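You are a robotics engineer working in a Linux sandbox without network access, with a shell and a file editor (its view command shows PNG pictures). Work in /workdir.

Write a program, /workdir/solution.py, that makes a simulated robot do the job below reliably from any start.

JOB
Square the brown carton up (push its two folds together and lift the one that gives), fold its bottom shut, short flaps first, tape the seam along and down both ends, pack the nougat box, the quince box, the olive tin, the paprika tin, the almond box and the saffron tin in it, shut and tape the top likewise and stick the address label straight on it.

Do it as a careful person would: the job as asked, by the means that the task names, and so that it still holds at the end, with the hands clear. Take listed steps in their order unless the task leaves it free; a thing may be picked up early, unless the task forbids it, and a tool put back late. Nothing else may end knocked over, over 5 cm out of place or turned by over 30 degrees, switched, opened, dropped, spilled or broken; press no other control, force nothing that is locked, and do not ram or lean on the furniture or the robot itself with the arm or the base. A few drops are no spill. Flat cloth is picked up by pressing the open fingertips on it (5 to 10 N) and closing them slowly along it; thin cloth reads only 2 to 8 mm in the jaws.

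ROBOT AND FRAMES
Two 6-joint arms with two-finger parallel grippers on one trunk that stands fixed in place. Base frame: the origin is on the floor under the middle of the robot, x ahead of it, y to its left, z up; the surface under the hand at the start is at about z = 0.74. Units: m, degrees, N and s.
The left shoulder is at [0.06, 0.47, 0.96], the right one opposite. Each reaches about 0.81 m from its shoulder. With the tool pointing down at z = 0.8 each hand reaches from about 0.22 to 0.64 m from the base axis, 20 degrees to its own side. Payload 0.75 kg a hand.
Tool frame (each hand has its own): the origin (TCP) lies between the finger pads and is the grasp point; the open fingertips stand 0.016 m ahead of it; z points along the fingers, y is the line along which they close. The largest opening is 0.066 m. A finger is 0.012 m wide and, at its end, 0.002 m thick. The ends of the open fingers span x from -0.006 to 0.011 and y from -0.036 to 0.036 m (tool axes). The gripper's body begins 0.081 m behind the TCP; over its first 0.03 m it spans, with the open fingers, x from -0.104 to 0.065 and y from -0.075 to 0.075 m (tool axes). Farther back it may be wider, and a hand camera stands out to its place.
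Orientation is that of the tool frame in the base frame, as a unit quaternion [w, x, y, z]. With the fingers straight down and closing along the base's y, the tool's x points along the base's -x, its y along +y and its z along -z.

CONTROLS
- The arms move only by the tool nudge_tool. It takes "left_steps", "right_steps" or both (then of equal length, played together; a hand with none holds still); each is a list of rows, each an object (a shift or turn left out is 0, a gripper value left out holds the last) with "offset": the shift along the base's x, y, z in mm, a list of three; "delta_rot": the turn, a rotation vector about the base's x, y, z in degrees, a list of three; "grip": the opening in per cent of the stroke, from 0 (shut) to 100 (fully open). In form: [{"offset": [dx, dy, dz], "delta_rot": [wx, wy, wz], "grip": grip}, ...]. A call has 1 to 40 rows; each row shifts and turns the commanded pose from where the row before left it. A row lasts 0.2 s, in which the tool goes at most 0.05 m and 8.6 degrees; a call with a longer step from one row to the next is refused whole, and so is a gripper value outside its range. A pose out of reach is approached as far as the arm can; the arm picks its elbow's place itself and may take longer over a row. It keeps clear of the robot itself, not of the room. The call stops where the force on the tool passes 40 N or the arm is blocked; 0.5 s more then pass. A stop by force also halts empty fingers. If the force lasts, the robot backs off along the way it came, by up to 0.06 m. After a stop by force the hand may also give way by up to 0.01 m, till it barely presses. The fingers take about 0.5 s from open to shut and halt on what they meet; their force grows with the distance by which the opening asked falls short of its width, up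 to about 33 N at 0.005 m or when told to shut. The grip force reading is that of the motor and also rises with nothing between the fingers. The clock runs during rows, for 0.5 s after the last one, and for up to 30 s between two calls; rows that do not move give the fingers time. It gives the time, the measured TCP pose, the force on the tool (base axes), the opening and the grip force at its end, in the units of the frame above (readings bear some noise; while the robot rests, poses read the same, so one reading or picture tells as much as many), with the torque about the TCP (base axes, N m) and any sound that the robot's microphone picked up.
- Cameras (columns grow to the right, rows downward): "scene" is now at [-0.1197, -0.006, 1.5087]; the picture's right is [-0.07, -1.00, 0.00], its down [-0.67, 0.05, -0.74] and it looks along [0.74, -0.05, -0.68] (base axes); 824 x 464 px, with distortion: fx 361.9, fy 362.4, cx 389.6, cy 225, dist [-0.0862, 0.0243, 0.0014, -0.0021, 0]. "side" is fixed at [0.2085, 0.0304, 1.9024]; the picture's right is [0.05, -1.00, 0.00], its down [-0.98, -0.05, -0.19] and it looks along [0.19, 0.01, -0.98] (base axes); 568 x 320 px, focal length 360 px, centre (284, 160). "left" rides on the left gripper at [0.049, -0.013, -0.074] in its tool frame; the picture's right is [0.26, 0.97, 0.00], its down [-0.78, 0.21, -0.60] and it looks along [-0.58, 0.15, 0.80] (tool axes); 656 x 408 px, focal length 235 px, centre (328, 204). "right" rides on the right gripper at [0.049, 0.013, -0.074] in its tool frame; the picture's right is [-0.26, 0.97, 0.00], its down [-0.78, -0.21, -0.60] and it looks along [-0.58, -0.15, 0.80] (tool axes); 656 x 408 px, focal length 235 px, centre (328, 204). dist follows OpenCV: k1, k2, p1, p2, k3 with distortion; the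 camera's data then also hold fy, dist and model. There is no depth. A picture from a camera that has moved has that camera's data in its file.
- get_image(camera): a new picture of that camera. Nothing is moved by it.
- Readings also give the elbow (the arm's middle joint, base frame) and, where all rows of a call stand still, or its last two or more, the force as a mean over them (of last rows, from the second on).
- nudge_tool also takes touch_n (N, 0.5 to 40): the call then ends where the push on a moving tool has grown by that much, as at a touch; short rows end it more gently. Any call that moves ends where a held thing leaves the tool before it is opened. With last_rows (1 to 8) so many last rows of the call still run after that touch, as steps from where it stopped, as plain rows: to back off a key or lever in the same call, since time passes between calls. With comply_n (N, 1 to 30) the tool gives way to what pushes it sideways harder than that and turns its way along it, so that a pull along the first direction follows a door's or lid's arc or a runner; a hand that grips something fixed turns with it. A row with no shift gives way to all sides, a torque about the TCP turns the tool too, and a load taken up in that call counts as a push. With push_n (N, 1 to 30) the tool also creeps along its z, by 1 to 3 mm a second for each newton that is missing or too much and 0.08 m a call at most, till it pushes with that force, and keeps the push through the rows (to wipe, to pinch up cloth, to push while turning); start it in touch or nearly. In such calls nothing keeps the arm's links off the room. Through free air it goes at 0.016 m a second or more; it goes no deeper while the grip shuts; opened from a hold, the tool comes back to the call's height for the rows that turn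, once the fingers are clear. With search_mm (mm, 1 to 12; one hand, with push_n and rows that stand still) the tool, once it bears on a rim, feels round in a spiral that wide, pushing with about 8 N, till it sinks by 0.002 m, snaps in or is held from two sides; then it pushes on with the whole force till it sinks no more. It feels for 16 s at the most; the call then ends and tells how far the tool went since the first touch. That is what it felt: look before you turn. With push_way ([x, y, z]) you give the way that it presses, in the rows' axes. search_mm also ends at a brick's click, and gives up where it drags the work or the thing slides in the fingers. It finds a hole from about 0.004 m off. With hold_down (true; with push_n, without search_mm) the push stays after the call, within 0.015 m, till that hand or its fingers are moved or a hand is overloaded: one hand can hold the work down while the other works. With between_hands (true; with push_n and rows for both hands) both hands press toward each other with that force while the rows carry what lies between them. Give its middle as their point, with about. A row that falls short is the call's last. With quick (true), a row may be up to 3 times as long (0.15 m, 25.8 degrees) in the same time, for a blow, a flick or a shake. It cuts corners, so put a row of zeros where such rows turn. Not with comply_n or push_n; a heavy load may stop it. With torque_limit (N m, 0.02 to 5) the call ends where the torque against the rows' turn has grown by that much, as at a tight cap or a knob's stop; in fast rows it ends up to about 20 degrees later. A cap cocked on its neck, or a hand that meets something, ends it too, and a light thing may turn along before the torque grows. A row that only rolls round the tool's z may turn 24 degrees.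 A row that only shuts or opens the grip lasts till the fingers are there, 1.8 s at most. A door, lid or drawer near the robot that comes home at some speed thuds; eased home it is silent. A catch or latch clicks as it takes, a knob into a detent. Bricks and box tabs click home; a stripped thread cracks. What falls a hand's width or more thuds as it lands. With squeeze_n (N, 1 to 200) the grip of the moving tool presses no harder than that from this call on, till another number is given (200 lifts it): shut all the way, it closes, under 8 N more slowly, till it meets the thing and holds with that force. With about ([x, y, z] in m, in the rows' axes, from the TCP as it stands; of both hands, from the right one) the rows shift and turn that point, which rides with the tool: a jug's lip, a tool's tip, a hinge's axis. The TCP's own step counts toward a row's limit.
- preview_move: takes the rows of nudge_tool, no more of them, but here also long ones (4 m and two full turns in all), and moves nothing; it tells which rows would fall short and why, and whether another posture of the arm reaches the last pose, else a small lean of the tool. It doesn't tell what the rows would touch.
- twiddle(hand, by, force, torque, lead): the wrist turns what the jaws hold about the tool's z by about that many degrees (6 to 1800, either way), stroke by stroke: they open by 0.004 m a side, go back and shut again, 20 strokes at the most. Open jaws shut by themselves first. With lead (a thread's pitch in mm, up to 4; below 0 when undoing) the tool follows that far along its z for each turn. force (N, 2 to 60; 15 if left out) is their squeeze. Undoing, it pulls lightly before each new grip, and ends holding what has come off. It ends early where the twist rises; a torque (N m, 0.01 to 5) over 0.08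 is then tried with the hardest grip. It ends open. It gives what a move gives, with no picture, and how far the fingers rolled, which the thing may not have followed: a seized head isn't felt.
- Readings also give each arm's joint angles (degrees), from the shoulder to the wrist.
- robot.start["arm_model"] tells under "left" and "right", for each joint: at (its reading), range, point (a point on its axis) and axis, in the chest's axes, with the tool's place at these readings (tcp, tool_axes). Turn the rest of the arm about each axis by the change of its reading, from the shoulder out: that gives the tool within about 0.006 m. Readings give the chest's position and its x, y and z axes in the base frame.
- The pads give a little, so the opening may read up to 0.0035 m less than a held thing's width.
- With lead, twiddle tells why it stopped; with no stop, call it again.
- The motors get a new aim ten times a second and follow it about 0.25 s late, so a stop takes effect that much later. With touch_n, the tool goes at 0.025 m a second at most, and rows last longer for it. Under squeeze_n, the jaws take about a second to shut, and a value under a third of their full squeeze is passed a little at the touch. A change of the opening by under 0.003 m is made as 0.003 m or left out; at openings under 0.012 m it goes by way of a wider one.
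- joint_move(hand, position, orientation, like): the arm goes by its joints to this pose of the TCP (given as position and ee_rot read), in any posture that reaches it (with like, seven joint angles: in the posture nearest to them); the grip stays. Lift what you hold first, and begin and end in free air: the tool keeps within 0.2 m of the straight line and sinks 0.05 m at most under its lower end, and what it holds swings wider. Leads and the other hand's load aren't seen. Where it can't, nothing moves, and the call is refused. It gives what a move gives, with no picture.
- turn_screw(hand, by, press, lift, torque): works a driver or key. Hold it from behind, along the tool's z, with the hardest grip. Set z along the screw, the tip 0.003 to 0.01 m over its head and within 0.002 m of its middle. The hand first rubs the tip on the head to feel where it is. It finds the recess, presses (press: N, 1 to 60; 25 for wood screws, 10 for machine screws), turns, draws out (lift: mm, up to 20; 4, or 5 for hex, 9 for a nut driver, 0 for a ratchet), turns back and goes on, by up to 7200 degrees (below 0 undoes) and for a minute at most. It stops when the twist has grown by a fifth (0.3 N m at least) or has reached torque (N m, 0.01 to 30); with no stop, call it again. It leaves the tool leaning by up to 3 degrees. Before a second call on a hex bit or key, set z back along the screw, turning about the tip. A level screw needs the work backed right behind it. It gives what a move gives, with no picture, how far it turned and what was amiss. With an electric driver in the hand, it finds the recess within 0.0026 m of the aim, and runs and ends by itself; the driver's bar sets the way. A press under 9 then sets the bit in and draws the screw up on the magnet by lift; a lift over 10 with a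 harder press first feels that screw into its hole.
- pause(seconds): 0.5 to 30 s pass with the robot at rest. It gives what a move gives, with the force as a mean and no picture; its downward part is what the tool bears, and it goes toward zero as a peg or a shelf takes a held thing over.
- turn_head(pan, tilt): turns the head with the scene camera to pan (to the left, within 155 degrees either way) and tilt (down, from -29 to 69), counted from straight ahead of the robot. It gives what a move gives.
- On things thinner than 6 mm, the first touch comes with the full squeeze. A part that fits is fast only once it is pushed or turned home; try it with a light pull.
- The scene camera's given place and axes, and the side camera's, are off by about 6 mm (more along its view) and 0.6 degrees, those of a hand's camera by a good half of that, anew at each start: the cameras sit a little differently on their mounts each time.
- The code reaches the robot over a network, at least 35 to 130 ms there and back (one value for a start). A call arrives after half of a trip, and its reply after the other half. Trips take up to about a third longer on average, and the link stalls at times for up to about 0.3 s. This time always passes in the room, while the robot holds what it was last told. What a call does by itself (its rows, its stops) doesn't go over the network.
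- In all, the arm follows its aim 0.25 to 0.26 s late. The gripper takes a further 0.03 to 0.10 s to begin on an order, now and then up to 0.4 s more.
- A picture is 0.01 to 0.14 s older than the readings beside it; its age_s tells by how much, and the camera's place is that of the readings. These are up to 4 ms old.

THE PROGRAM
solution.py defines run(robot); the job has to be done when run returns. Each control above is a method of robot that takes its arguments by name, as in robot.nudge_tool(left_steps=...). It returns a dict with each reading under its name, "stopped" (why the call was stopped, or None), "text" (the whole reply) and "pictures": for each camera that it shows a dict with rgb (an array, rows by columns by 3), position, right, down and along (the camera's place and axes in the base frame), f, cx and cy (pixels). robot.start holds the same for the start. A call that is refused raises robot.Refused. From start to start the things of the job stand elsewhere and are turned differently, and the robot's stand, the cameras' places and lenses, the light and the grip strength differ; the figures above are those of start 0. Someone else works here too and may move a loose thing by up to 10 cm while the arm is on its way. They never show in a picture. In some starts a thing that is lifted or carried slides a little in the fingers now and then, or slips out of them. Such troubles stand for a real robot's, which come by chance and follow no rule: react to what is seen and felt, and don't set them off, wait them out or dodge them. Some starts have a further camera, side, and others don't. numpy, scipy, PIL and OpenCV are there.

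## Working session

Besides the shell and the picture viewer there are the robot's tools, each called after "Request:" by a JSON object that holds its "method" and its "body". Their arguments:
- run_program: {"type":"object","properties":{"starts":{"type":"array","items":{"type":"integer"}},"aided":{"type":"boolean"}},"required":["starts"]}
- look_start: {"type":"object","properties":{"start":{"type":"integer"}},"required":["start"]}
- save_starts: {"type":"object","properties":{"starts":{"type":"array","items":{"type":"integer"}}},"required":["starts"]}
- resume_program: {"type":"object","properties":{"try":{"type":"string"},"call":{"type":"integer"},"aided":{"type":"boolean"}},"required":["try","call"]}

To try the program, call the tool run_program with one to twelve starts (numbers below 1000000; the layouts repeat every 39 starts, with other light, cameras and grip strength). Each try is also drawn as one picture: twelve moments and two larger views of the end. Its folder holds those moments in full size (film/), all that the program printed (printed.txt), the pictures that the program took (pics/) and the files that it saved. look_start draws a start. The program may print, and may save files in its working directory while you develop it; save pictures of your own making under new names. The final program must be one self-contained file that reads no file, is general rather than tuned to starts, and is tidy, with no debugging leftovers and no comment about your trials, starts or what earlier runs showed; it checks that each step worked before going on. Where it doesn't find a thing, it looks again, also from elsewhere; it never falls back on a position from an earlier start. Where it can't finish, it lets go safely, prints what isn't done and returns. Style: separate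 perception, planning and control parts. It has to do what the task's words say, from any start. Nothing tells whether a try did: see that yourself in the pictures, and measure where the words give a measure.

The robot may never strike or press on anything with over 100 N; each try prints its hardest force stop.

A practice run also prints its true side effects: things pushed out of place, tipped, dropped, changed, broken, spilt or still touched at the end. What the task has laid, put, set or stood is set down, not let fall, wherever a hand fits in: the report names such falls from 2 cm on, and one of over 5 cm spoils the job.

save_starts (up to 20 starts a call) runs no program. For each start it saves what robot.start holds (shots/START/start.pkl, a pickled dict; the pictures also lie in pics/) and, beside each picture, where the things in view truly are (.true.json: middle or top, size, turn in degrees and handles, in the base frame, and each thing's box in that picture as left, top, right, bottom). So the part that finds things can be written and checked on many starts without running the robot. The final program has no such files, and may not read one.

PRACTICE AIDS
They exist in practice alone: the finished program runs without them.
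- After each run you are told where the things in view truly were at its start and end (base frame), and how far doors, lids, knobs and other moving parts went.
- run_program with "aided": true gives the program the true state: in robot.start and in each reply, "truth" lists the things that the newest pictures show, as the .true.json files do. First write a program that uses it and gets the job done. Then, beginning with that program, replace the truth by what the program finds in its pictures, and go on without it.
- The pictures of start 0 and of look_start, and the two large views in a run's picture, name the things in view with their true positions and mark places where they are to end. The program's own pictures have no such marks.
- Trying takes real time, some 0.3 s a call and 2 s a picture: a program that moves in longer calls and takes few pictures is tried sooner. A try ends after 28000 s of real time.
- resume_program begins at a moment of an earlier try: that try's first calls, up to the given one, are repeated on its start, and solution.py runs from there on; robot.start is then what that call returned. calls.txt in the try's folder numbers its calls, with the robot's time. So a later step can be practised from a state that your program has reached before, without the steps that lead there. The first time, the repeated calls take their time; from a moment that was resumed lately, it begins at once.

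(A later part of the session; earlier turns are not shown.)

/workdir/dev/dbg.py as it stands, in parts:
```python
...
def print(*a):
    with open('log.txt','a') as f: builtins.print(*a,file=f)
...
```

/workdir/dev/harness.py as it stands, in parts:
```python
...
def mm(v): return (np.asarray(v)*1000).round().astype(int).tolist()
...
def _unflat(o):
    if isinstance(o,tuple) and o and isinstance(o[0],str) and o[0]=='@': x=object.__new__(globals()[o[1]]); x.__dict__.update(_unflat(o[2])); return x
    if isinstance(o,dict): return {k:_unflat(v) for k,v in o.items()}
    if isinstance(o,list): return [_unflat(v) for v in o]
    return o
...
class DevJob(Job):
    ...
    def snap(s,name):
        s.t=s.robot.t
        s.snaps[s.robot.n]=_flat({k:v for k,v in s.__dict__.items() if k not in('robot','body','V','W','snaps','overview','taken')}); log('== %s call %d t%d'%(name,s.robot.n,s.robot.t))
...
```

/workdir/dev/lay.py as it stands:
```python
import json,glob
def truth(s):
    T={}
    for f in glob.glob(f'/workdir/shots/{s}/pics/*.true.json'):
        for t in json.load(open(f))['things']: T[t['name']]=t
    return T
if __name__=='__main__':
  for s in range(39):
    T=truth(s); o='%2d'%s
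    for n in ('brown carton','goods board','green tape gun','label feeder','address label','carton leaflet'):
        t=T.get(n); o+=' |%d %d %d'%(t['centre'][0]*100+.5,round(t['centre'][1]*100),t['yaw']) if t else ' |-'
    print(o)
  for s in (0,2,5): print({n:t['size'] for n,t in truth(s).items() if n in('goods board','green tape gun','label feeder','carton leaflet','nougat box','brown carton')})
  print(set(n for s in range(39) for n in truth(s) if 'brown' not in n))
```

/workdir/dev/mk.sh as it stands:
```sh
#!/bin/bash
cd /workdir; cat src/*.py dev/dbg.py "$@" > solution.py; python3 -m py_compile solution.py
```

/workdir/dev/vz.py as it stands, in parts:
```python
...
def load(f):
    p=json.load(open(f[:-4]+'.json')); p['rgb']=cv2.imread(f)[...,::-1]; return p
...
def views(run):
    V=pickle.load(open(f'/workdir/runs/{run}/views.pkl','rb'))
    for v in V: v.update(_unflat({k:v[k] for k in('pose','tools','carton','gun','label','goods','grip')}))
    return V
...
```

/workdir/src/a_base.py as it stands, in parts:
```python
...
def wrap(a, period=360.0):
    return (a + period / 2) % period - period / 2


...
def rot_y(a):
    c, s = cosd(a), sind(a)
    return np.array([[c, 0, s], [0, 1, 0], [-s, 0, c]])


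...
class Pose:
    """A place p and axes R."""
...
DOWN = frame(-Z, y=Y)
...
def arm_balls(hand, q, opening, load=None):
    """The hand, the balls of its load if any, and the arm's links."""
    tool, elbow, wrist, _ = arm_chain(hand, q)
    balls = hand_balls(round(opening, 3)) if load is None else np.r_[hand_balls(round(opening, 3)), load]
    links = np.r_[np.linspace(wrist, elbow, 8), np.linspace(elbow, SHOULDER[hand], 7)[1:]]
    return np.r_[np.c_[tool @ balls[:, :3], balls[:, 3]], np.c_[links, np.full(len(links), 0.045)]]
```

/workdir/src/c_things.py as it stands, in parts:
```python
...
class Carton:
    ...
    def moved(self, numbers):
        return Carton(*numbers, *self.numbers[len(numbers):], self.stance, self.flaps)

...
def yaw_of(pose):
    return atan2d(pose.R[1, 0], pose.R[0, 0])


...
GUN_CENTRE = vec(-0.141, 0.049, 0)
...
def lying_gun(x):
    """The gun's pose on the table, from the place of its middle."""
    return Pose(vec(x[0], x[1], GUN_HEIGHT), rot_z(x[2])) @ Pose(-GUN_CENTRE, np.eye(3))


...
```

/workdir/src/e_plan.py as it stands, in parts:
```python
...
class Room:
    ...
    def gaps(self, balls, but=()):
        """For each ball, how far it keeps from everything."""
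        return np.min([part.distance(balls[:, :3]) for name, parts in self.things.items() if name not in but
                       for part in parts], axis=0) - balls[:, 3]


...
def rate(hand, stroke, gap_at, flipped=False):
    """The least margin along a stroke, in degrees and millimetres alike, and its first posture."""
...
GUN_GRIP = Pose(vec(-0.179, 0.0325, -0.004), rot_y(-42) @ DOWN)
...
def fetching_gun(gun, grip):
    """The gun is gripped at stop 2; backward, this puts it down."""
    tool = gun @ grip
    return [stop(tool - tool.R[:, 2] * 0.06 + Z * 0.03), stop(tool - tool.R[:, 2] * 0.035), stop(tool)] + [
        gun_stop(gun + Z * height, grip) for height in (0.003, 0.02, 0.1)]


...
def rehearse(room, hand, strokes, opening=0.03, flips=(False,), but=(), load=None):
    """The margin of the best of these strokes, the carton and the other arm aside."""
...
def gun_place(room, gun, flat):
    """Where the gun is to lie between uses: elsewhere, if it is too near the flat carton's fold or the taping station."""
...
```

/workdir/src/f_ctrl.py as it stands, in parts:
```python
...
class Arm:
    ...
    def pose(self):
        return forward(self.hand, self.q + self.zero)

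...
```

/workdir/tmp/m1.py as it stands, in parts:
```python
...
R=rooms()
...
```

```bash
cd /workdir && cat dev/harness.py; cat mk.sh; cat dev/lg.sh
```

```text
# ---------------------------------------------------------------- development harness
import builtins, pickle, time, glob, copy, traceback, sys, os
np.set_printoptions(precision=1, suppress=True, linewidth=200)
def log(*a):
    with open('log.txt','a') as f: builtins.print(*a,file=f)
def mm(v): return (np.asarray(v)*1000).round().astype(int).tolist()
def _panels(th,fl):
    e=vec(cosd(th),0,sind(th)); n=vec(-sind(th),0,cosd(th)); A=vec(-.105,0,.0035); B=vec(.105,0,.0035)
    W={'front':((A+B)/2-Z*.002,Z,.049),'back':((A+B)/2+e*.14+Z*.002,-Z,.049),'left':(A+e*.07+n*.002,-n,.045),'right':(B+e*.07-n*.002,n,.045)}; o={}
    for k,(c,inw,h) in W.items():
        o['brown carton' if k=='front' else f'brown carton {k} wall']=c
        for s,nm in ((-1,'bottom'),(1,'top')):
            nm=f'brown carton {k} {nm} flap'; a=fl.get(nm,0); o[nm]=c+s*Y*h+.035*(s*Y*cosd(a)+inw*sind(a))
    return o
_TH=[0]
def true_carton(T,like,off=0*Z):
    fl={n:t['now'] for n,t in T.items() if 'flap' in n}
    ths=[t['now'] if 'back' not in n else 180-t['now'] for n,t in T.items() if n.endswith('wall')]; th=_TH[0]=ths[0] if ths else _TH[0] or (180-like.corner if like.stance==UPRIGHT else like.corner); P=_panels(th,fl)
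    ns=[n for n in P if n in T]
    if len(ns)<3 and like.stance==UPRIGHT and 'brown carton' in T and 'brown carton inside' in T and abs(T['brown carton']['centre'][2]-.79)<.004:
        f=vec(*T['brown carton']['centre']); d=unit((T['brown carton inside']['top']-f)*(1,1,0)); y=T['brown carton']['yaw']; w=cross(Z,heading(y)); y+=180*(w@d<0)
        c=Carton(*(f+cross(Z,heading(y))*.072+off)[:2],y,180-th if ths else like.corner,UPRIGHT,[fl.get(f'brown carton {k} top flap',np.nan) for k in ('right','back','left','front')]).facing(like.yaw)
        c.seen=~np.isnan(c.flaps); c.flaps=np.where(c.seen,c.flaps,like.flaps); c.odd=False; return c
    if len(ns)<3: return None
    A=np.array([P[n] for n in ns]); B=np.array([T[n]['centre'] for n in ns]); R=Rotation.align_vectors(B-B.mean(0),A-A.mean(0))[0].as_matrix(); K=Pose(B.mean(0)-R@A.mean(0),R)
    m=K@(vec(0,0,.0035)+.07*vec(cosd(th),0,sind(th)))+off; yaw=atan2d(R[1,0],R[0,0])
    if abs(R[2,1])<.7: c=Carton(*m[:2],like.yaw+wrap(yaw-like.yaw),th,LYING,like.flaps*0); c.odd=abs(R[2,2])<.99; return c
    up=R[2,1]>0; end='top' if up else 'bottom'; order=('right','front','left','back') if up else ('right','back','left','front')
    c=Carton(*m[:2],yaw,180-th if up else th,UPRIGHT if up else ON_FLAPS,[fl.get(f'brown carton {k} {end} flap',np.nan) for k in order]).facing(like.yaw)
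    c.seen=~np.isnan(c.flaps); c.flaps=np.where(c.seen,c.flaps,like.flaps); c.odd=abs(R[2,1])<.995 or abs(m[2]-c.middle[2])>.004; return c
def true_gun(t,off=0*Z):
    from scipy.optimize import least_squares
    c=np.array(t['centre'])+off; d=np.array(t['handles'][0])+off-c; way=unit(d*(1,1,0)); p=atan2d(d[2],norm(d[:2]))+10.7
    nose,up=-way*cosd(p)-Z*sind(p),Z*cosd(p)-way*sind(p); R0=np.column_stack([nose,up,cross(nose,up)]) if t['tilt']>45 else rot_z(t['yaw'])
    def f(w):
        R=from_rotvec(w)@R0; return np.r_[(R@vec(-.093,-.0175,0)-d)/.0006,(np.degrees(np.arccos(np.clip(R[2,2],-1,1)))-t['tilt'])/.3,wrap(atan2d(R[1,0],R[0,0])-t['yaw'])/.3]
    R=from_rotvec(least_squares(f,np.zeros(3)+.01).x)@R0; return Pose(c-R@GUN_CENTRE,R)
def gs(g,c): d=g.p-c.top; return 'al %d sd %d up %d p %.0f roll %.0f yaw %.0f'%(*mm([-d@c.u,d@c.w,d[2]]),atan2d(-g.R[2,0],g.R[2,1]),np.degrees(np.arcsin(g.R[2,2])),np.degrees(np.arcsin(-g.R[:,2]@c.u)))
def grip_error(g,tool): e=(tool@GUN_GRIP.inverse()).inverse()@g; return 'shift %s turn %s'%(mm(e@GUN_GRIP.p-GUN_GRIP.p),to_rotvec(e.R).round())
def cs(c): return '%s %s y%.0f c%.1f %s'%(c.stance[:2],mm(c.middle[:2]),c.yaw,c.corner,c.flaps.round().astype(int).tolist() if c.stance!=LYING else '')+(' ODD' if getattr(c,'odd',0) else '')
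def _flat(o):
    if isinstance(o,(Pose,Box,Carton,Arm,Room,Eyes)): return ('@',type(o).__name__,_flat(o.__dict__))
    if isinstance(o,dict): return {k:_flat(v) for k,v in o.items()}
    if isinstance(o,list): return [_flat(v) for v in o]
    return copy.deepcopy(o)
def _unflat(o):
    if isinstance(o,tuple) and o and isinstance(o[0],str) and o[0]=='@': x=object.__new__(globals()[o[1]]); x.__dict__.update(_unflat(o[2])); return x
    if isinstance(o,dict): return {k:_unflat(v) for k,v in o.items()}
    if isinstance(o,list): return [_unflat(v) for v in o]
    return o
class Spy:
    def __init__(s,robot): s.r=robot; s.start=robot.start; s.Refused=robot.Refused; s.T={}; s.n=0; s.t=robot.start.get('time_s',0)
    def __getattr__(s,name):
        def call(**k):
            r=getattr(s.r,name)(**k); s.n+=1; s.t=r.get('time_s',s.t); s.last=r
            if name=='get_image': s.T={t['name']:t for t in r.get('truth') or []}
            odd=[k[:60] for k in r if 'reach' in k]
            if r.get('stopped') or odd or r.get('sound'): log('  !%d t%d'%(s.n,s.t),sys._getframe(1).f_code.co_name,(r.get('stopped') or '')[:75],*odd,r.get('sound') or '',r.get('left_ft_force'),r.get('right_ft_force'))
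            return r
        return call
class DevJob(Job):
    def __init__(s,robot):
        if 'left_position' not in robot.start: robot.start=robot.pause(seconds=.5)
        spy=Spy(robot); s.V=[]; s.snaps={}; s.off=0*Z; s.done=0
        if RESUME:
            C=[(_unflat(pickle.load(open(f'/workdir/runs/{r}/snaps.pkl','rb'))[n]),n) for r,n in (RESUME if isinstance(RESUME,list) else [RESUME])]; s.robot=spy; s.body=Body(spy)
            snap,spy.n=min(C,key=lambda c:abs(c[0].get('t',0)-spy.t)*.1*('t' in c[0])+sum(norm(c[0]['arms'][h].q-s.body.arms[h].q) for h in HANDS)); s.taken=dict.fromkeys(HANDS); s.piles=dict(EMPTY); s.__dict__.update(snap); s.room.gun_home=snap.get('gun_home') or s.room.gun_home; s.gun_found=snap.get('gun_found') or s.room.gun_home
            s.body.arms=s.arms; s.body.left,s.body.right=s.arms['left'],s.arms['right']; s.body.take(robot.start)
        else: Job.__init__(s,spy)
    def snap(s,name):
        s.t=s.robot.t
        s.snaps[s.robot.n]=_flat({k:v for k,v in s.__dict__.items() if k not in('robot','body','V','W','snaps','overview','taken')}); log('== %s call %d t%d'%(name,s.robot.n,s.robot.t))
    def look(s,name='scene',hiding=HANDS):
        v=Job.look(s,name,hiding); s.seen=s.robot.T; s.W=getattr(s,'W',[])[-3:]+[v]
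        s.V.append(dict(name=name,n=s.robot.n,by=[sys._getframe(i).f_code.co_name for i in range(1,5)],pic=dict(v.picture,rgb=cv2.imencode('.png',v.picture['rgb'])[1]),T=s.robot.T,off=s.off,
            **_flat(dict(pose=v.pose,balls=np.concatenate([s.balls(h) for h in hiding]),tools={h:a.pose for h,a in s.arms.items()},carton=s.carton,gun=s.gun,label=s.label,goods=s.goods,grip=getattr(s,'grip',None)))))
        return v
    def say(s,*hs): log('  t%d'%s.robot.t,sys._getframe(2).f_code.co_name,*[f"{h[0]}:{mm(s.arms[h].pose.p)} sh{mm(s.arms[h].shortfall)} F{s.arms[h].force.round().astype(int).tolist()} w{s.arms[h].opening*1000:.1f}" for h in hs])
    def work(s,strokes,*a,**k):
        ok=Job.work(s,strokes,*a,**k)
        if getattr(s,'P',None) is not None: s.P.append(' '.join('%d/%d'%tuple(mm([(t-s.carton.middle)@s.carton.u,t[2]-TABLE])) for t in (s.arms[h].pose@vec(BACK_EDGE,0,TIP) for h in HANDS))+';')
        if getattr(s,'K',None) is not None: s.K.append('%.1f/%d'%(s.body.right.overload,1000*s.body.right.shortfall@s.carton.w))
        if VERBOSE>3: s.look(); c=true_carton(s.seen,s.carton,s.off); log('  now',s.robot.n,c and cs(c))
        if VERBOSE>2: s.say(*strokes)
        return ok
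    def hold(s,t):
        Job.hold(s,t)
        if VERBOSE>1: s.say(*HANDS); s.look(); c=true_carton(s.seen,s.carton,s.off); log('  held',c and cs(c))
    def pop_open(s,h):
        s.P=[]; r=Job.pop_open(s,h)
        if r: c=true_carton(s.seen,s.carton,s.off); log("  POP FAILED",h,r,cs(s.carton),'->',c and cs(c),*s.P)
        s.P=None; return r
    def overbend(s,t):
        if getattr(s,'P',None): c=true_carton(s.seen,s.carton,s.off); log("  POP",c and round(c.corner),*s.P[:-1])
        s.P=None; Job.overbend(s,t)
    def find_the_rest(s,view):
        t=[t for t in (true_carton(v['T'],s.carton) for v in s.V[-8:]) if t]; t=t and t[-1]
        if t: s.off=(s.carton.middle-t.middle)*(1,1,0); log('flat',cs(s.carton),'true',cs(t),'zero',s.eyes.zero('left'),s.eyes.zero('right'))
        Job.find_the_rest(s,view)
    def judge(s,old,what):
        t=true_carton(s.seen,s.carton.with_flaps(dict(enumerate(old.flaps))),s.off) if s.seen else None; c=s.carton
        if t is None: log('  %s %d ?'%(what,s.robot.n),cs(c)); return None
        bad=norm(t.middle-c.middle)>.005 or abs(t.yaw-c.yaw)>3 or abs(t.corner-c.corner)>3.5 or np.abs(t.flaps-c.flaps).max()>12
        if bad or VERBOSE or t.odd or norm(t.middle-old.middle)>.012: log('  %s %d'%(what,s.robot.n),cs(t),*(['!!VISION',cs(c)] if bad else ['d',mm((c.middle-t.middle)[:2]),'%.1f %.1f'%(c.yaw-t.yaw,c.corner-t.corner)]))
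        if bad and TRUTH: s.note_carton(t); return norm(t.middle-old.middle)
    def see_carton(s,*a,**k):
        old=s.carton; t0=time.process_time()
        try: r=Job.see_carton(s,*a,**k)
        except Failure:
            if not (TRUTH and s.seen): raise
            log('  !!LOST'); r=0
        s.V[-1]['args']=(a,k); r2=s.judge(old,sys._getframe(1).f_code.co_name)
        return r if r2 is None else r2
    def see_gun_in_hand(s,*a):
        try: Job.see_gun_in_hand(s,*a)
        finally:
            t=s.seen.get('green tape gun'); arm=s.arms['right']; g=arm.pose@s.grip.inverse(); t=t and true_gun(t,s.off)
            if VERBOSE>1 or t and norm(t.p-g.p)>.008 or sys.exc_info()[0]: log('   gun %d'%s.robot.n,gs(g,s.carton),'| true',t and gs(t,s.carton),t and grip_error(t,arm.pose),'w%.1f'%(arm.opening*1000),sys.exc_info()[1] or '')
    def roll(s,leg,lead=0,**k):
        Job.roll(s,leg,lead,**k)
        if leg=='onto the far end': s.L.append('%.0f:%.1f'%(lead*1000,(s.t6-s.arms['right'].twist)/(cross((s.arms['right'].pose@s.grip.inverse()).p-s.arms['right'].pose.p,-s.carton.u)@s.arms['right'].pose.R[:,2])))
        if leg=="up the far end": log('   far',*s.L,'w%.1f'%(s.arms['right'].opening*1000))
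        if VERBOSE>1 and lead: log('   ',leg,'lead %.1f t6 %.2f'%(lead*1000,s.arms['right'].twist),gs(s.arms['right'].pose@s.grip.inverse(),s.carton))
        if VERBOSE>2 and lead:
            s.look(); t=s.seen.get('green tape gun'); c=true_carton(s.seen,s.carton,s.off); log('      true',t and gs(true_gun(t,s.off),c or s.carton),c and cs(c))
    def press_on(s,*a):
        if VERBOSE>1: log('    free t6 %.2f'%s.arms['right'].twist)
        s.L=[]; s.t6=s.arms['right'].twist
        return Job.press_on(s,*a)
    def keep_abreast(s,strokes):
        s.K=[]; r=Job.keep_abreast(s,strokes); log('   abreast',s.robot.n,list(strokes)[-1][0]*(len(strokes)==1),*s.K,'z',*[mm(s.arms[h].shortfall[2]) for h in HANDS]); s.K=None; return r
    def span_long_flaps(s):
        r=Job.span_long_flaps(s); m=s.arms['left'].pose.p-spanning(s.carton)[-1][0].p; t=true_carton(s.seen,s.carton,s.off)
        log('   span',r,mm([m@s.carton.w,m[2]]),t and 'c%.1f %d %d'%(t.corner,*t.flaps[[1,3]])); return r
    def lift_gun_off(s): log('   lift off',s.robot.n,sys.exc_info()[1]); Job.lift_gun_off(s)
    def is_taped(s):
        n=len(s.V); r=Job.is_taped(s); c=s.carton; W=s.W[-(len(s.V)-n):]
        if not r or VERBOSE: log('  taped',r,'lid %.2f near %.2f'%(tape_on_lid(c,W[0]),tape_on_end(c,W[0],NEAR)),'far %.2f'%tape_on_end(c,W[1],FAR) if len(W)>1 else '')
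        return r
    def find_dropped(s,n):
        r=Job.find_dropped(s,n); t=s.seen.get(n); b=s.goods[n]
        log('  dropped',s.robot.n,n,r,mm(2*b.half),mm(b.pose.p),'true',t and (mm(t['centre']+s.off),t['tilt'])); return r
    def see_which(s,*a): r=Job.see_which(s,*a); s.judge(a[0],'which'); return r
    def see_lying_carton(s): old=s.carton; Job.see_lying_carton(s); s.judge(old,'lying')
    def check(s,name,centre,yaw,period):
        t=getattr(s,'seen',{}).get(name)
        if not t: return None
        d=centre-t['centre']-s.off; a=wrap(yaw-t['yaw'],period); bad=norm(d[:2])>.007 or abs(a)>6
        if s.done and (bad and (norm(d[:2])>.007 or t['tilt']<45) or VERBOSE) or norm(d[:2])>.02: log('  %s %d'%(name,s.robot.n),'!!VISION' if bad else '',mm(d),round(a),'tilt',t['tilt'])
        return (np.array(t['centre'])+s.off,yaw-a) if bad and TRUTH else None
    def note_gun(s,g):
        if sys._getframe(1).f_code.co_name!='put_gun_down':
            t=s.check('green tape gun',g@GUN_CENTRE,yaw_of(g),360)
            if t: g=lying_gun((*t[0][:2],t[1]))
        Job.note_gun(s,g)
    def note_feeder(s,p):
        t=s.check('address label',p[0].pose.p,yaw_of(p[0].pose)-90,180); Job.note_feeder(s,feeder_parts((*t[0][:2],t[1]+90)) if t else p)
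    def note_goods(s,n,b):
        t=s.check(n,b.pose.p,yaw_of(b.pose),180); Job.note_goods(s,n,Box(Pose(t[0],rot_z(t[1])),b.half) if t else b)
def run(robot):
    job=DevJob(robot); t0=time.process_time()
    try:
        steps=job.steps()
        while job.done<min(len(steps),UNTIL):
            job.snap(steps[job.done][0]); steps[job.done][1](); job.done+=1
        job.snap('end')
    except Exception: log(traceback.format_exc(limit=-4).replace('^','').replace('~','')); job.let_go()
    finally:
        log('cpu %d'%(time.process_time()-t0)); pickle.dump(job.V,open('views.pkl','wb')); pickle.dump(job.snaps,open('snaps.pkl','wb'))
#!/bin/bash
# mk.sh "UNTIL=..;RESUME=('run',call);TRUTH=..;VERBOSE=.."
cd /workdir; (cat src/*.py dev/harness.py; echo "UNTIL=99;RESUME=None;TRUTH=1;VERBOSE=1"; echo "$1") > solution.py; python3 -m pyflakes solution.py 2>/dev/null | grep -v "imported but\|redefinition" ; python3 -c "compile(open('solution.py').read(),'s','exec')"
#!/bin/bash
# compact logs: lg.sh 086
for d in /workdir/runs/$1*; do echo "## $(basename $d)"; grep -v "^ *$\|^Traceback\|^    [a-z(]\|^cpu" $d/log.txt | sed 's/File "solution.py", line [0-9]*, //; s/<run_path>.//; s/^== \([a-z]*\) .* call/=\1/; s/stopped in row//; s/the commanded pose.*measured one//' | awk '/^=/{printf "%s%s ", (p?"":""), $0; p=1; next} {if(p)print ""; p=0; print}END{print ""}' | grep -v "^flat\|POP [0-9N]\| ? \|^ *lying.* d \[\|^ *lay_ready.* d \[" | cut -c1-${2:-170}; done
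```

```bash
cd /workdir && cat tmp/s6.py; ls runs | tail -30 | tr '\n' ' '; sed -n 71,83p src/e_plan.py; grep -n "def wrist\|HAND_LENGTH" src/*.py | head
```

```text
from vz import *
import sys
def end(c,w,side):
    wall=c.wall(side); return [tape_contrast(w,wall@vec(0,CARD/2,HEIGHT/2-d),Z,wall.R[:,0]) for d in (.01,.018,.03,.038)]
def lid(c,w,A): return [tape_contrast(w,c.top+c.u*a,c.u,c.w) for a in A]
rows=[]
for run in sys.argv[1:]:
    V=views(run)
    for i,v in enumerate(V):
        if v['by'][0]=='is_taped':
            c=v['carton']; w=mkview(v); q=V[i+1] if i+1<len(V) and V[i+1]['by'][1]=='is_taped' and V[i+1]['name']=='left' else None
            f=q and mkview(q)
            rows.append((run[2:3]+run[9:],v['n'],c.stance[:2],np.array(lid(c,w,np.linspace(-.09,.09,7))),np.array(end(c,w,NEAR)),np.array(lid(c,f,(.06,.09)) if f else [9,9]),np.array(end(c,f,FAR) if f else [9]*4)))
pickle.dump(rows,open('tmp/s6.pkl','wb'))
print(len(rows))
for r in rows:
    if min(x.min() for x in r[3:])<.11: print(*r[:3],*[' '.join('%2d'%min(99,100*a) for a in x)+' |' for x in r[3:]])
110_start170 111_start170 112_start152 112_start161 112_start170 112_start171 112_start172 112_start178 112_start179 112_start180 112_start181 112_start183 112_start184 112_start185 113_start172 113_start179 113_start195 113_start196 113_start197 113_start199 113_start226 113_start227 113_start228 113_start229 113_start231 113_start233 114_start172 115_start172 116_start172 117_start172 def viewpoints(hand, mount, points, heights, offsets, gap_at, aside=0):
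    """Postures whose hand camera has most of the points in the part of its picture that the fingers leave free."""
    sight, target, found = frame(mount.R @ vec(0, -0.42, 1), x=X), np.mean(points, axis=0), []
    for height, offset, around, roll in itertools.product(heights, offsets, range(0, 360, 60), range(0, 360, 30)):
        eye = target + aside + heading(around + roll / 6) * offset + Z * height
        R = frame(target - eye, x=heading(roll)) @ sight.T
        q = inverse(hand, Pose(eye - R @ mount.p, R))
        if joint_margin(q) > 8 and q[4] > 20 and q[2] > 30 and abs(q[3]) < 100 and abs(q[5]) < 165 and gap_at([q]) > 0.035:
            x, y, z = ((points - eye) @ R @ mount.R).T
            found.append((((np.abs(x) < 1.25 * z) & (np.abs(y + 0.43 * z) < 0.38 * z)).sum(), q))
    return [q for count, q in found if count == max(count for count, _ in found)]


src/a_base.py:126:UPPER_ARM, FOREARM, HAND_LENGTH, ELBOW_SKEW = 0.3058, 0.300, 0.1997, 11.28
src/a_base.py:147:    return Pose(wrist + R6[:, 0] * HAND_LENGTH, R6 @ WRIST_TO_TOOL), elbow, wrist, axes
src/a_base.py:157:    d = pose.p - pose.R[:, 2] * HAND_LENGTH - SHOULDER[hand]
src/e_plan.py:136:        if norm(point - z * (HAND_LENGTH + TIP) - SHOULDER[hand]) < 0.575:
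```

```bash
cd /workdir && export PYTHONPATH=dev:tmp:$PYTHONPATH OMP_NUM_THREADS=1 && python3 - <<'E'
import pickle, numpy as np
rows=pickle.load(open('tmp/s6.pkl','rb'))
print(len(rows))
N=np.array([r[4][:3] for r in rows]); L=np.array([np.median(r[3]) for r in rows]); F=np.array([r[6][:3] for r in rows]); FL=np.array([r[5] for r in rows])
np.set_printoptions(linewidth=220)
print('near min',np.sort((100*N.min(1)).round().astype(int))[:30])
print('near med',np.sort((100*np.median(N,1)).round().astype(int))[:30])
print('near(18,30) min',np.sort((100*N[:,1:].min(1)).round().astype(int))[:30])
print('lid med',np.sort((100*L).round().astype(int))[:30])
print('far min',np.sort((100*F.min(1)).round().astype(int))[:40])
print('farlid min',np.sort((100*FL.min(1)).round().astype(int))[:30])
for r in rows:
    if r[4][:3].min()<.075: print(*r[:3],*[' '.join('%2d'%min(99,100*a) for a in x)+' |' for x in r[3:]])
E
```

```text
74
near min [ 4  5  5  5  5  5  5  6  6  6  7  7  7  7  7  7  8  8  8  8  8  9  9  9  9  9  9  9  9 10]
near med [ 5  6  6  6  6  6  7  7  7  8  8  8  8  8  8  9  9  9  9  9 10 10 10 10 11 11 11 11 11 12]
near(18,30) min [ 5  5  5  6  6  6  6  6  7  7  8  8  8  8  8  8  8  9  9  9  9  9 10 10 10 10 11 11 11 11]
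lid med [11 11 16 18 18 19 19 19 19 19 19 19 20 20 20 20 20 21 21 21 21 21 21 21 21 22 22 22 22 22]
far min [ 0  0  0  0  0  0  0  0  0  0  0  1  1 17 18 18 19 20 20 21 21 22 23 23 23 24 24 24 24 25 25 25 25 26 26 26 27 27 27 27]
farlid min [ 1  1  5 45 46 48 50 51 52 53 53 53 53 54 54 54 54 55 55 55 56 56 56 56 56 56 57 57 57 57]
9177 188 on  5  6 15 23 30 37 42 |  8  7  6  8 | 45 49 | 22 19 17 17 |
2152 522 up  2  7 14 20 26 31 35 |  5  5  6  6 | 68 54 | 28 27 26 25 |
2161 214 on 15 21 27 30 32 31 30 |  5 10 11 11 | 56 58 | 47 44 40  9 |
2161 485 up 11 18 24 27 30 34 37 |  5  5  5  6 | 54 55 | 34 32 34 30 |
2170 491 up 12 11 25 20  0  4  5 |  8  5  7 19 | 16  5 |  0  0  0 17 |
2178 499 up  9 17 23 29 35 38 41 |  5  6  7  8 | 54 56 | 22 23 24 24 |
2179 238 on 11 18 23 28 31 33 34 |  7  9  7  5 | 66 54 | 44 42 39 38 |
2181 534 up  9 15 18 20 21 22 22 |  4 10  9  8 | 61 61 | 47 44 40 31 |
2183 480 up  6  4 13 22 27 31 34 |  7  6  8  9 | 58 59 | 32 31 31 30 |
2185 524 up  9 17 22 26 28 30 32 |  6  7  8  7 | 51 53 | 28 25 22 20 |
3172 914 up  3  6 16 25 32 36 40 |  7  9  8  6 | 59 59 |  0  6  3 18 |
3179 210 on 12 19 24 29 32 33 34 |  4  6  7  6 | 68 56 | 44 42 40 38 |
3179 517 up 10 17 22 26 30 32 33 |  5  4  4  4 | 48 52 | 31 29 26 24 |
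3196 212 on  2  9 17 24 28 30 29 |  6 10 12 11 | 74 61 | 41 39 37 36 |
3199 196 on  5 11 19 25 28 30 29 |  8  7  5  6 | 67 55 | 42 40 39 19 |
3226 527 up 13 21 28 35 37 34 34 |  4  5  7  5 | 56 58 | 31 27 24 22 |
```

```bash
cd /workdir && export PYTHONPATH=dev:tmp:$PYTHONPATH OMP_NUM_THREADS=1 && cat tmp/m1.py | head -20; grep -n "GUN_BALLS =" -A8 src/c_things.py; grep -n "def hand_balls" -A14 src/a_base.py; dev/lg.sh 116 200 | tail -30
```

```text
from vz import *
from multiprocessing import Pool
R=rooms()
def marg(room,carton,c):
    o=[carton_room(room,c)]
    pop, squeeze = popping(c), squeezing(c, [(a, 0, 0) for a in (45, 90, 135)])
    for hand in HANDS:
        o.append(rehearse(room, hand, [pop[hand][1:4] + squeeze[hand]], 0.066, but=("table",)))
    o.append(4 + rehearse(room, "right", [stroke[:3] for stroke in standing_up(c.opened(), c.opened())]))
    return np.round(o).astype(int).tolist()
def one(k):
    room,c,g=R[k]; c=c.moved((*c.numbers[:2], wrap(c.yaw + 90) - 90)); goal=squaring_place(room,c)
    return '%s %s %s -> %s %s'%(k,cs(c)[3:-6],round(carton_room(room,c)),cs(goal)[3:-6],marg(room,c,goal))
if __name__=='__main__':
    for o in Pool().map(one,sorted(R)): print(o)
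257:GUN_BALLS = np.array([(0, 0, 0, 0.027), (-0.041, 0.015, 0, 0.034), (-0.105, 0.058, 0, 0.06), (-0.161, 0.032, 0, 0.035)]
258-                     + [(x, 0.032, 0, 0.019) for x in (-0.21, -0.245, -0.28)])
259-
260-
261-def gun_parts(pose):
262-    """The hub, handle and roll of the tape gun: its origin is in the roller, x to the nose, y to the roll."""
263-    def at(*place):
264-        return pose @ Pose(vec(*place), np.eye(3))
265-
198:def hand_balls(opening):
199-    """The hand as balls (x, y, z, radius) in the tool's axes."""
200-    fingers = [(0.0025, side * (opening / 2 + 0.7 * r - 0.004), z, r) for side in (-1, 1)
201-               for z, r in zip(np.linspace(0.009, -0.066, 8), np.linspace(0.008, 0.023, 8))]
202-    rail = [(0, y, -0.1, 0.027) for y in (-0.055, -0.025, 0.025, 0.055)]
203-    cameras = [(-0.078, 0, -0.105, 0.032), (-0.04, 0, -0.12, 0.022), (0.048, 0, -0.095, 0.021)]
204-    return np.array(fingers + rail + cameras + [(0, 0, -0.135, 0.038), (0, 0, -0.175, 0.036)])
205-
206-
207-def arm_balls(hand, q, opening, load=None):
208-    """The hand, the balls of its load if any, and the arm's links."""
209-    tool, elbow, wrist, _ = arm_chain(hand, q)
210-    balls = hand_balls(round(opening, 3)) if load is None else np.r_[hand_balls(round(opening, 3)), load]
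211-    links = np.r_[np.linspace(wrist, elbow, 8), np.linspace(elbow, SHOULDER[hand], 7)[1:]]
212-    return np.r_[np.c_[tool @ balls[:, :3], balls[:, 3]], np.c_[links, np.full(len(links), 0.045)]]
## 116_start172
=taping 216 t462 
  tape 220 on [354, -59] y34 c89.4 [90, 90, 87, 53] !!VISION on [356, -60] y35 c91.4 [90, 48, 90, 79]
  line_up 223 on [353, -60] y35 c89.4 [87, 52, 87, 53] !!VISION on [357, -60] y35 c91.4 [90, 49, 90, 79]
  bring_to 229 on [355, -73] y29 c90.1 [90, 48, 87, 53] !!VISION on [358, -73] y29 c92.0 [90, 49, 90, 79]
  line_up 232 on [355, -73] y29 c90.1 [87, 52, 87, 53] !!VISION on [357, -74] y29 c92.5 [90, 49, 90, 79]
   abreast 240 l 0.9/2 0.9/2 0.9/2 0.9/3 z 0 2
  span_long_flaps 248 on [354, -68] y29 c89.8 [99, 91, 100, 91] d [0, 1] -0.7 2.4
   span True [-8, -1] c89.8 90 91
   F station on [354, -68] y29 c92.2 [90, 90, 90, 90] [25. 25.  2. 12. 23. 44.]
  !256 t558 send  6 (right hand): the held thing left the tool; the commanded   [-2.2, 1.6, 4.7] [0.8, 0.3, 1.0]
  !279 t593 send  6 (right hand): the held thing left the tool; the commanded   [-1.6, 2.0, 5.0] [-0.3, 0.0, 1.2]
     309 free F 0.0 w22.3 al -134 sd -6 up -41 p 75 roll -0 yaw 2 roller 13.4 12.0 plate 12.1 shift [1, 2, -1] turn [1. 0. 2.] c [0, 1] 0.8 sh [1, 1, 0]
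     q [34. 42. 40. 52. 82. 88.] grip force 21.6
     311 lead 9 F 4.0 w22.7 al -121 sd -5 up -39 p 79 roll -2 yaw 4 roller 2.0 -1.2 plate 3.7 shift [0, 1, -1] turn [2. 1. 3.] c [0, 1] 0.8 sh [-5, 4, -2]
     313 up F 2.4 w22.7 al -122 sd -4 up -26 p 77 roll -2 yaw 3 roller 2.0 -0.7 plate 3.6 shift [1, 2, -2] turn [2. 1. 3.] c [0, 1] 0.8 sh [-7, 3, 1]
     315 up F 3.1 w22.7 al -121 sd -4 up -6 p 71 roll -2 yaw 1 roller 0.9 -0.1 plate 4.5 shift [1, 1, -2] turn [1. 2. 4.] c [0, 1] 0.8 sh [-7, 3, 1]
     317 up F 0.2 w22.5 al -110 sd 5 up 10 p 69 roll -3 yaw 0 roller -10.6 -10.8 plate -2.9 shift [2, 1, -2] turn [2. 2. 3.] c [0, 1] 0.8 sh [0, 0, -1]
     319 up F -1.0 w22.5 al -100 sd 5 up 13 p 69 roll -3 yaw 1 roller -20.3 -21.0 plate -11.6 shift [1, 1, -2] turn [3. 2. 3.] c [0, 1] 0.8 sh [0, 0, 1]
     321 up F -0.4 w22.5 al -94 sd 5 up 13 p 67 roll -3 yaw 0 roller -27.3 -27.6 plate -18.2 shift [1, 0, -2] turn [2. 2. 3.] c [0, 1] 0.8 sh [0, 0, 0]
     323 up F 2.0 w22.5 al -89 sd 6 up 13 p 67 roll -3 yaw 0 roller -32.1 -32.4 plate -22.7 shift [1, 0, -1] turn [2. 2. 3.] c [0, 1] 0.8 sh [1, 0, -5]
  pin 329 on [353, -67] y29 c89.7 [90, 90, 90, 90] d [2, -1] -0.2 2.9
  green tape gun 360  [3, 1, 0] 0 tilt 0
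  tape 362 on [353, -64] y29 c89.7 [90, 90, 90, 90] d [2, -1] 0.3 2.5
  taped False lid 0.19 near 0.23 far 0.00
== end call 366 t711 
```

```bash
cd /workdir && export PYTHONPATH=dev:tmp:$PYTHONPATH OMP_NUM_THREADS=1 && cat > tmp/g7.py <<'E'
from m1 import *
def grip(t): return Pose(GUN_GRIP.p, rot_y(-t)@DOWN)
def m(room,g,t): return round(rehearse(room,'right',[fetching_gun(g,grip(t))],0.036,(False,True),('gun','table')))
def one(k):
    room,flat,g=R[k]; flat=flat.moved((*flat.numbers[:2], wrap(flat.yaw + 90) - 90))
    h=gun_place(room,g,flat)
    return k,[m(room,g,t) for t in (42,25,10)],[m(room,h,t) for t in (42,25,10)] if h is not g else '',round(yaw_of(g))
if __name__=='__main__':
    for o in Pool().map(one,sorted(R)):
        if min(o[1]+(o[2] or []))<12: print(*o)
    V=views('116_start172')
    s=snap('116_start172',216)
    for v in V:
        if v['by'][0] in('see_gun','look_closely') and v.get('gun'):
            g=_unflat(v['gun']) if isinstance(v['gun'],tuple) else v['gun']
            room=s['room']; print(v['n'],v['by'][:3],mm((g@GUN_CENTRE)[:2]),round(yaw_of(g)),[m(room,g,t) for t in (42,25,10)])
E
python3 tmp/g7.py
```

```text
0 [21, 10, 20]  -5
1 [7, 0, 16]  5
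2 [17, 12, 12] [17, 9, 10] -12
3 [7, -2, 7]  12
4 [9, 1, 15]  -4
5 [19, 5, 11]  -4
6 [3, 0, 20]  2
7 [0, -3, 18]  9
8 [-4, -3, 20]  3
9 [15, 10, 25]  -2
10 [6, -1, 15]  6
11 [14, 6, 20]  2
12 [5, -3, 14]  8
13 [3, -2, 17]  -1
14 [11, 1, 9]  36
15 [22, 15, 26] [6, 1, 8] 3
16 [22, 11, 20] [9, 1, 17] 1
17 [21, 7, 15]  -1
18 [-1, 4, 26]  8
19 [14, 9, 24]  0
20 [17, 6, 17]  -3
21 [10, 3, 19]  0
22 [17, 5, 16]  1
23 [20, 8, 18]  -1
24 [0, -1, 21]  6
25 [11, 2, 17]  7
26 [14, 3, 14]  -5
27 [-3, -7, 16]  14
28 [3, -4, 14]  8
29 [20, 8, 18]  -3
30 [7, 2, 20]  3
31 [13, 4, 17]  1
32 [11, 2, 15]  -2
33 [4, -4, 9]  10
34 [14, 7, 22]  1
35 [33, 27, 31] [7, 1, 8] -13
36 [-2, -9, 12]  14
37 [14, 5, 20]  3
38 [15, 5, 17]  0
252 ['see_gun', 'line_up', 'take_gun'] [412, -224] 19 [5, -1, 15]
263 ['look_closely', 'see_gun_closely', 'put_gun_down'] [421, -219] 20 [4, -1, 17]
267 ['look_closely', 'seek', 'see_gun_closely'] [421, -219] 20 [4, -1, 17]
269 ['look_closely', 'seek', 'see_gun_closely'] [421, -219] 20 [4, -1, 17]
271 ['look_closely', 'see_gun_closely', 'put_gun_down'] [394, -250] 27 [-1, -7, -10]
275 ['see_gun', 'line_up', 'take_gun'] [394, -250] 27 [-1, -7, -11]
286 ['look_closely', 'see_gun_closely', 'put_gun_down'] [403, -245] 28 [-4, -10, -7]
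290 ['see_gun', 'line_up', 'take_gun'] [394, -263] 33 [-14, -19, -17]
360 ['look_closely', 'see_gun_closely', 'put_gun_down'] [419, -227] 16 [7, 0, 15]
365 ['look_closely', 'is_taped', 'is_taped'] [415, -230] 16 [8, 0, 11]
```

```bash
cd /workdir && export PYTHONPATH=dev:tmp:$PYTHONPATH OMP_NUM_THREADS=1 && cat > tmp/g8.py <<'E'
from vz import *
s=snap('116_start172',216); room=s['room']
print('feeder',mm(room.things['feeder'][1].pose.p),round(yaw_of(room.things['feeder'][1].pose)),'label',mm(room.things['feeder'][0].pose.p))
for x in ((394,-263,33),(394,-250,27)):
    g=lying_gun((x[0]/1000,x[1]/1000,x[2])); print('tcp',mm((g@GUN_GRIP).p))
    for t in (42,25,10,0,-15,-30):
        o=[]
        for fl in (False,True):
            st=fetching_gun(g,Pose(GUN_GRIP.p,rot_y(-t)@DOWN))
            j,q=rate('right',st,lambda p:1,fl)
            def gap_at(P): return room.gaps(np.concatenate([arm_balls('right',q,.036)[:-12] for q in P]),('carton','gun','table')).min()
            o.append((round(j),round(rate('right',st,gap_at,fl)[0])))
        print(t,o)
E
python3 tmp/g8.py; sed -n '/^def gun_parts/,/^def find_gun/p' src/c_things.py; sed -n 8,70p src/e_plan.py
```

```text
feeder [435, -391, 777] -31 label [399, -369, 816]
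tcp [371, -298, 765]
42 [(-1, -14), (-1, -14)]
25 [(-7, -19), (-203, -203)]
10 [(11, -17), (-29, -29)]
0 [(26, -15), (-30, -30)]
-15 [(38, -5), (-29, -29)]
-30 [(29, -10), (-29, -29)]
tcp [368, -282, 765]
42 [(-1, -1), (-1, -1)]
25 [(-7, -7), (-7, -7)]
10 [(12, -11), (-29, -29)]
0 [(27, -8), (-30, -30)]
-15 [(38, 3), (-29, -29)]
-30 [(29, 0), (-28, -28)]
def gun_parts(pose):
    """The hub, handle and roll of the tape gun: its origin is in the roller, x to the nose, y to the roll."""
    def at(*place):
        return pose @ Pose(vec(*place), np.eye(3))

    return [Cylinder(at(-0.105, 0.058, 0), 0.038, 0.0255), Box(at(-0.229, 0.032, 0), (0.0645, 0.009, 0.0155)),
            Cylinder(at(-0.105, 0.058, 0), 0.054, 0.025)]


def whole_gun(pose):
    return gun_parts(pose) + [Box(pose @ Pose(vec(-0.086, 0.009, 0), np.eye(3)), (0.098, 0.025, 0.029))]


def lying_gun(x):
    """The gun's pose on the table, from the place of its middle."""
    return Pose(vec(x[0], x[1], GUN_HEIGHT), rot_z(x[2])) @ Pose(-GUN_CENTRE, np.eye(3))


def gun_green(view):
    return view.tint(145, 25, 0.17)


def gun_colours(view):
    return np.maximum(gun_green(view), view.tint(30, 9, 0.46))


def find_gun(view, middle, radius):


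def block(low, high):
    return Box(Pose((vec(*low) + high) / 2, np.eye(3)), (vec(*high) - low) / 2)


PLATFORM = block((-0.3, -0.7, 0), (0.168, 0.7, 0.824))
CLEARANCE = np.array([(0, 0.05, -0.081, 0.041), (0, -0.05, -0.081, 0.041), (-0.088, 0, -0.108, 0.038),
                      (0, 0, -0.135, 0.05), (0, 0, -0.175, 0.05), (0, 0, -0.03, 0.06)])


def platform_gap(tool):
    """How much nearer the robot would let its hand come to the platform that the arms stand on."""
    return (PLATFORM.distance(tool @ CLEARANCE[:, :3]) - CLEARANCE[:, 3]).min()


class Room:
    """What the arms have to keep clear of: the parts of each thing; and where the tape gun belongs."""

    def __init__(self, things=None):
        self.gun_home = None
        self.things = things or {"table": [block((-1, -2, 0), (2, 2, TABLE))], "platform": [PLATFORM],
                                 "leaflet": [block((0.58, -0.25, 0), (0.9, 0.3, 0.95))]}

    def gaps(self, balls, but=()):
        """For each ball, how far it keeps from everything."""
        return np.min([part.distance(balls[:, :3]) for name, parts in self.things.items() if name not in but
                       for part in parts], axis=0) - balls[:, 3]


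def between(balls, others):
    """For each ball, how far it keeps from the others."""
    apart = np.linalg.norm(balls[:, None, :3] - others[:, :3], axis=2) - others[:, 3]
    return apart.min(1) - balls[:, 3]


def raised(hand, q, height):
    """A posture like q with the hand that much higher, or as near to that as the arm comes."""
    higher = inverse(hand, forward(hand, q) + Z * height, q)
    if joint_margin(higher) > 0 and np.abs(higher - q).max() < 40 and abs(higher[4]) > 14 and higher[4] * q[4] > 0:
        return higher
    return q - vec(0, np.degrees(height / 0.4), 0, 0, 0, 0)


def route(hand, start, end, gap_at):
    """Postures that lead from start to end; gap_at tells how much room a list of postures has."""
    wanted = min(0.025, gap_at([start]) - 0.002, gap_at([end]) - 0.002)
    home = np.r_[PARK[hand][:3], (start[3:] + end[3:]) / 2]
    home[4] = np.sign(end[4]) * max(abs(home[4]), 30)
    ways = [[raised(hand, start, a)] * (a > 0) + middle + [raised(hand, end, b)] * (b > 0) + [end]
            for middle in ([], [home])
            for a, b in ((0, 0), (0.04, 0), (0, 0.04), (0.04, 0.04), (0.1, 0), (0, 0.1), (0.1, 0.1), (0.2, 0.2))]
    best = (-1, None)
    for way in ways:
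        gap = gap_at([q for a, b in zip([start] + way, way) for q in joint_path(hand, a, b)])
        if gap >= wanted:
            return way
        best = max(best, (gap, way), key=lambda item: item[0])
    if best[0] < min(wanted, 0) - 0.004:
        raise Failure(f"the {hand} arm finds no free way")
    return best[1]
```

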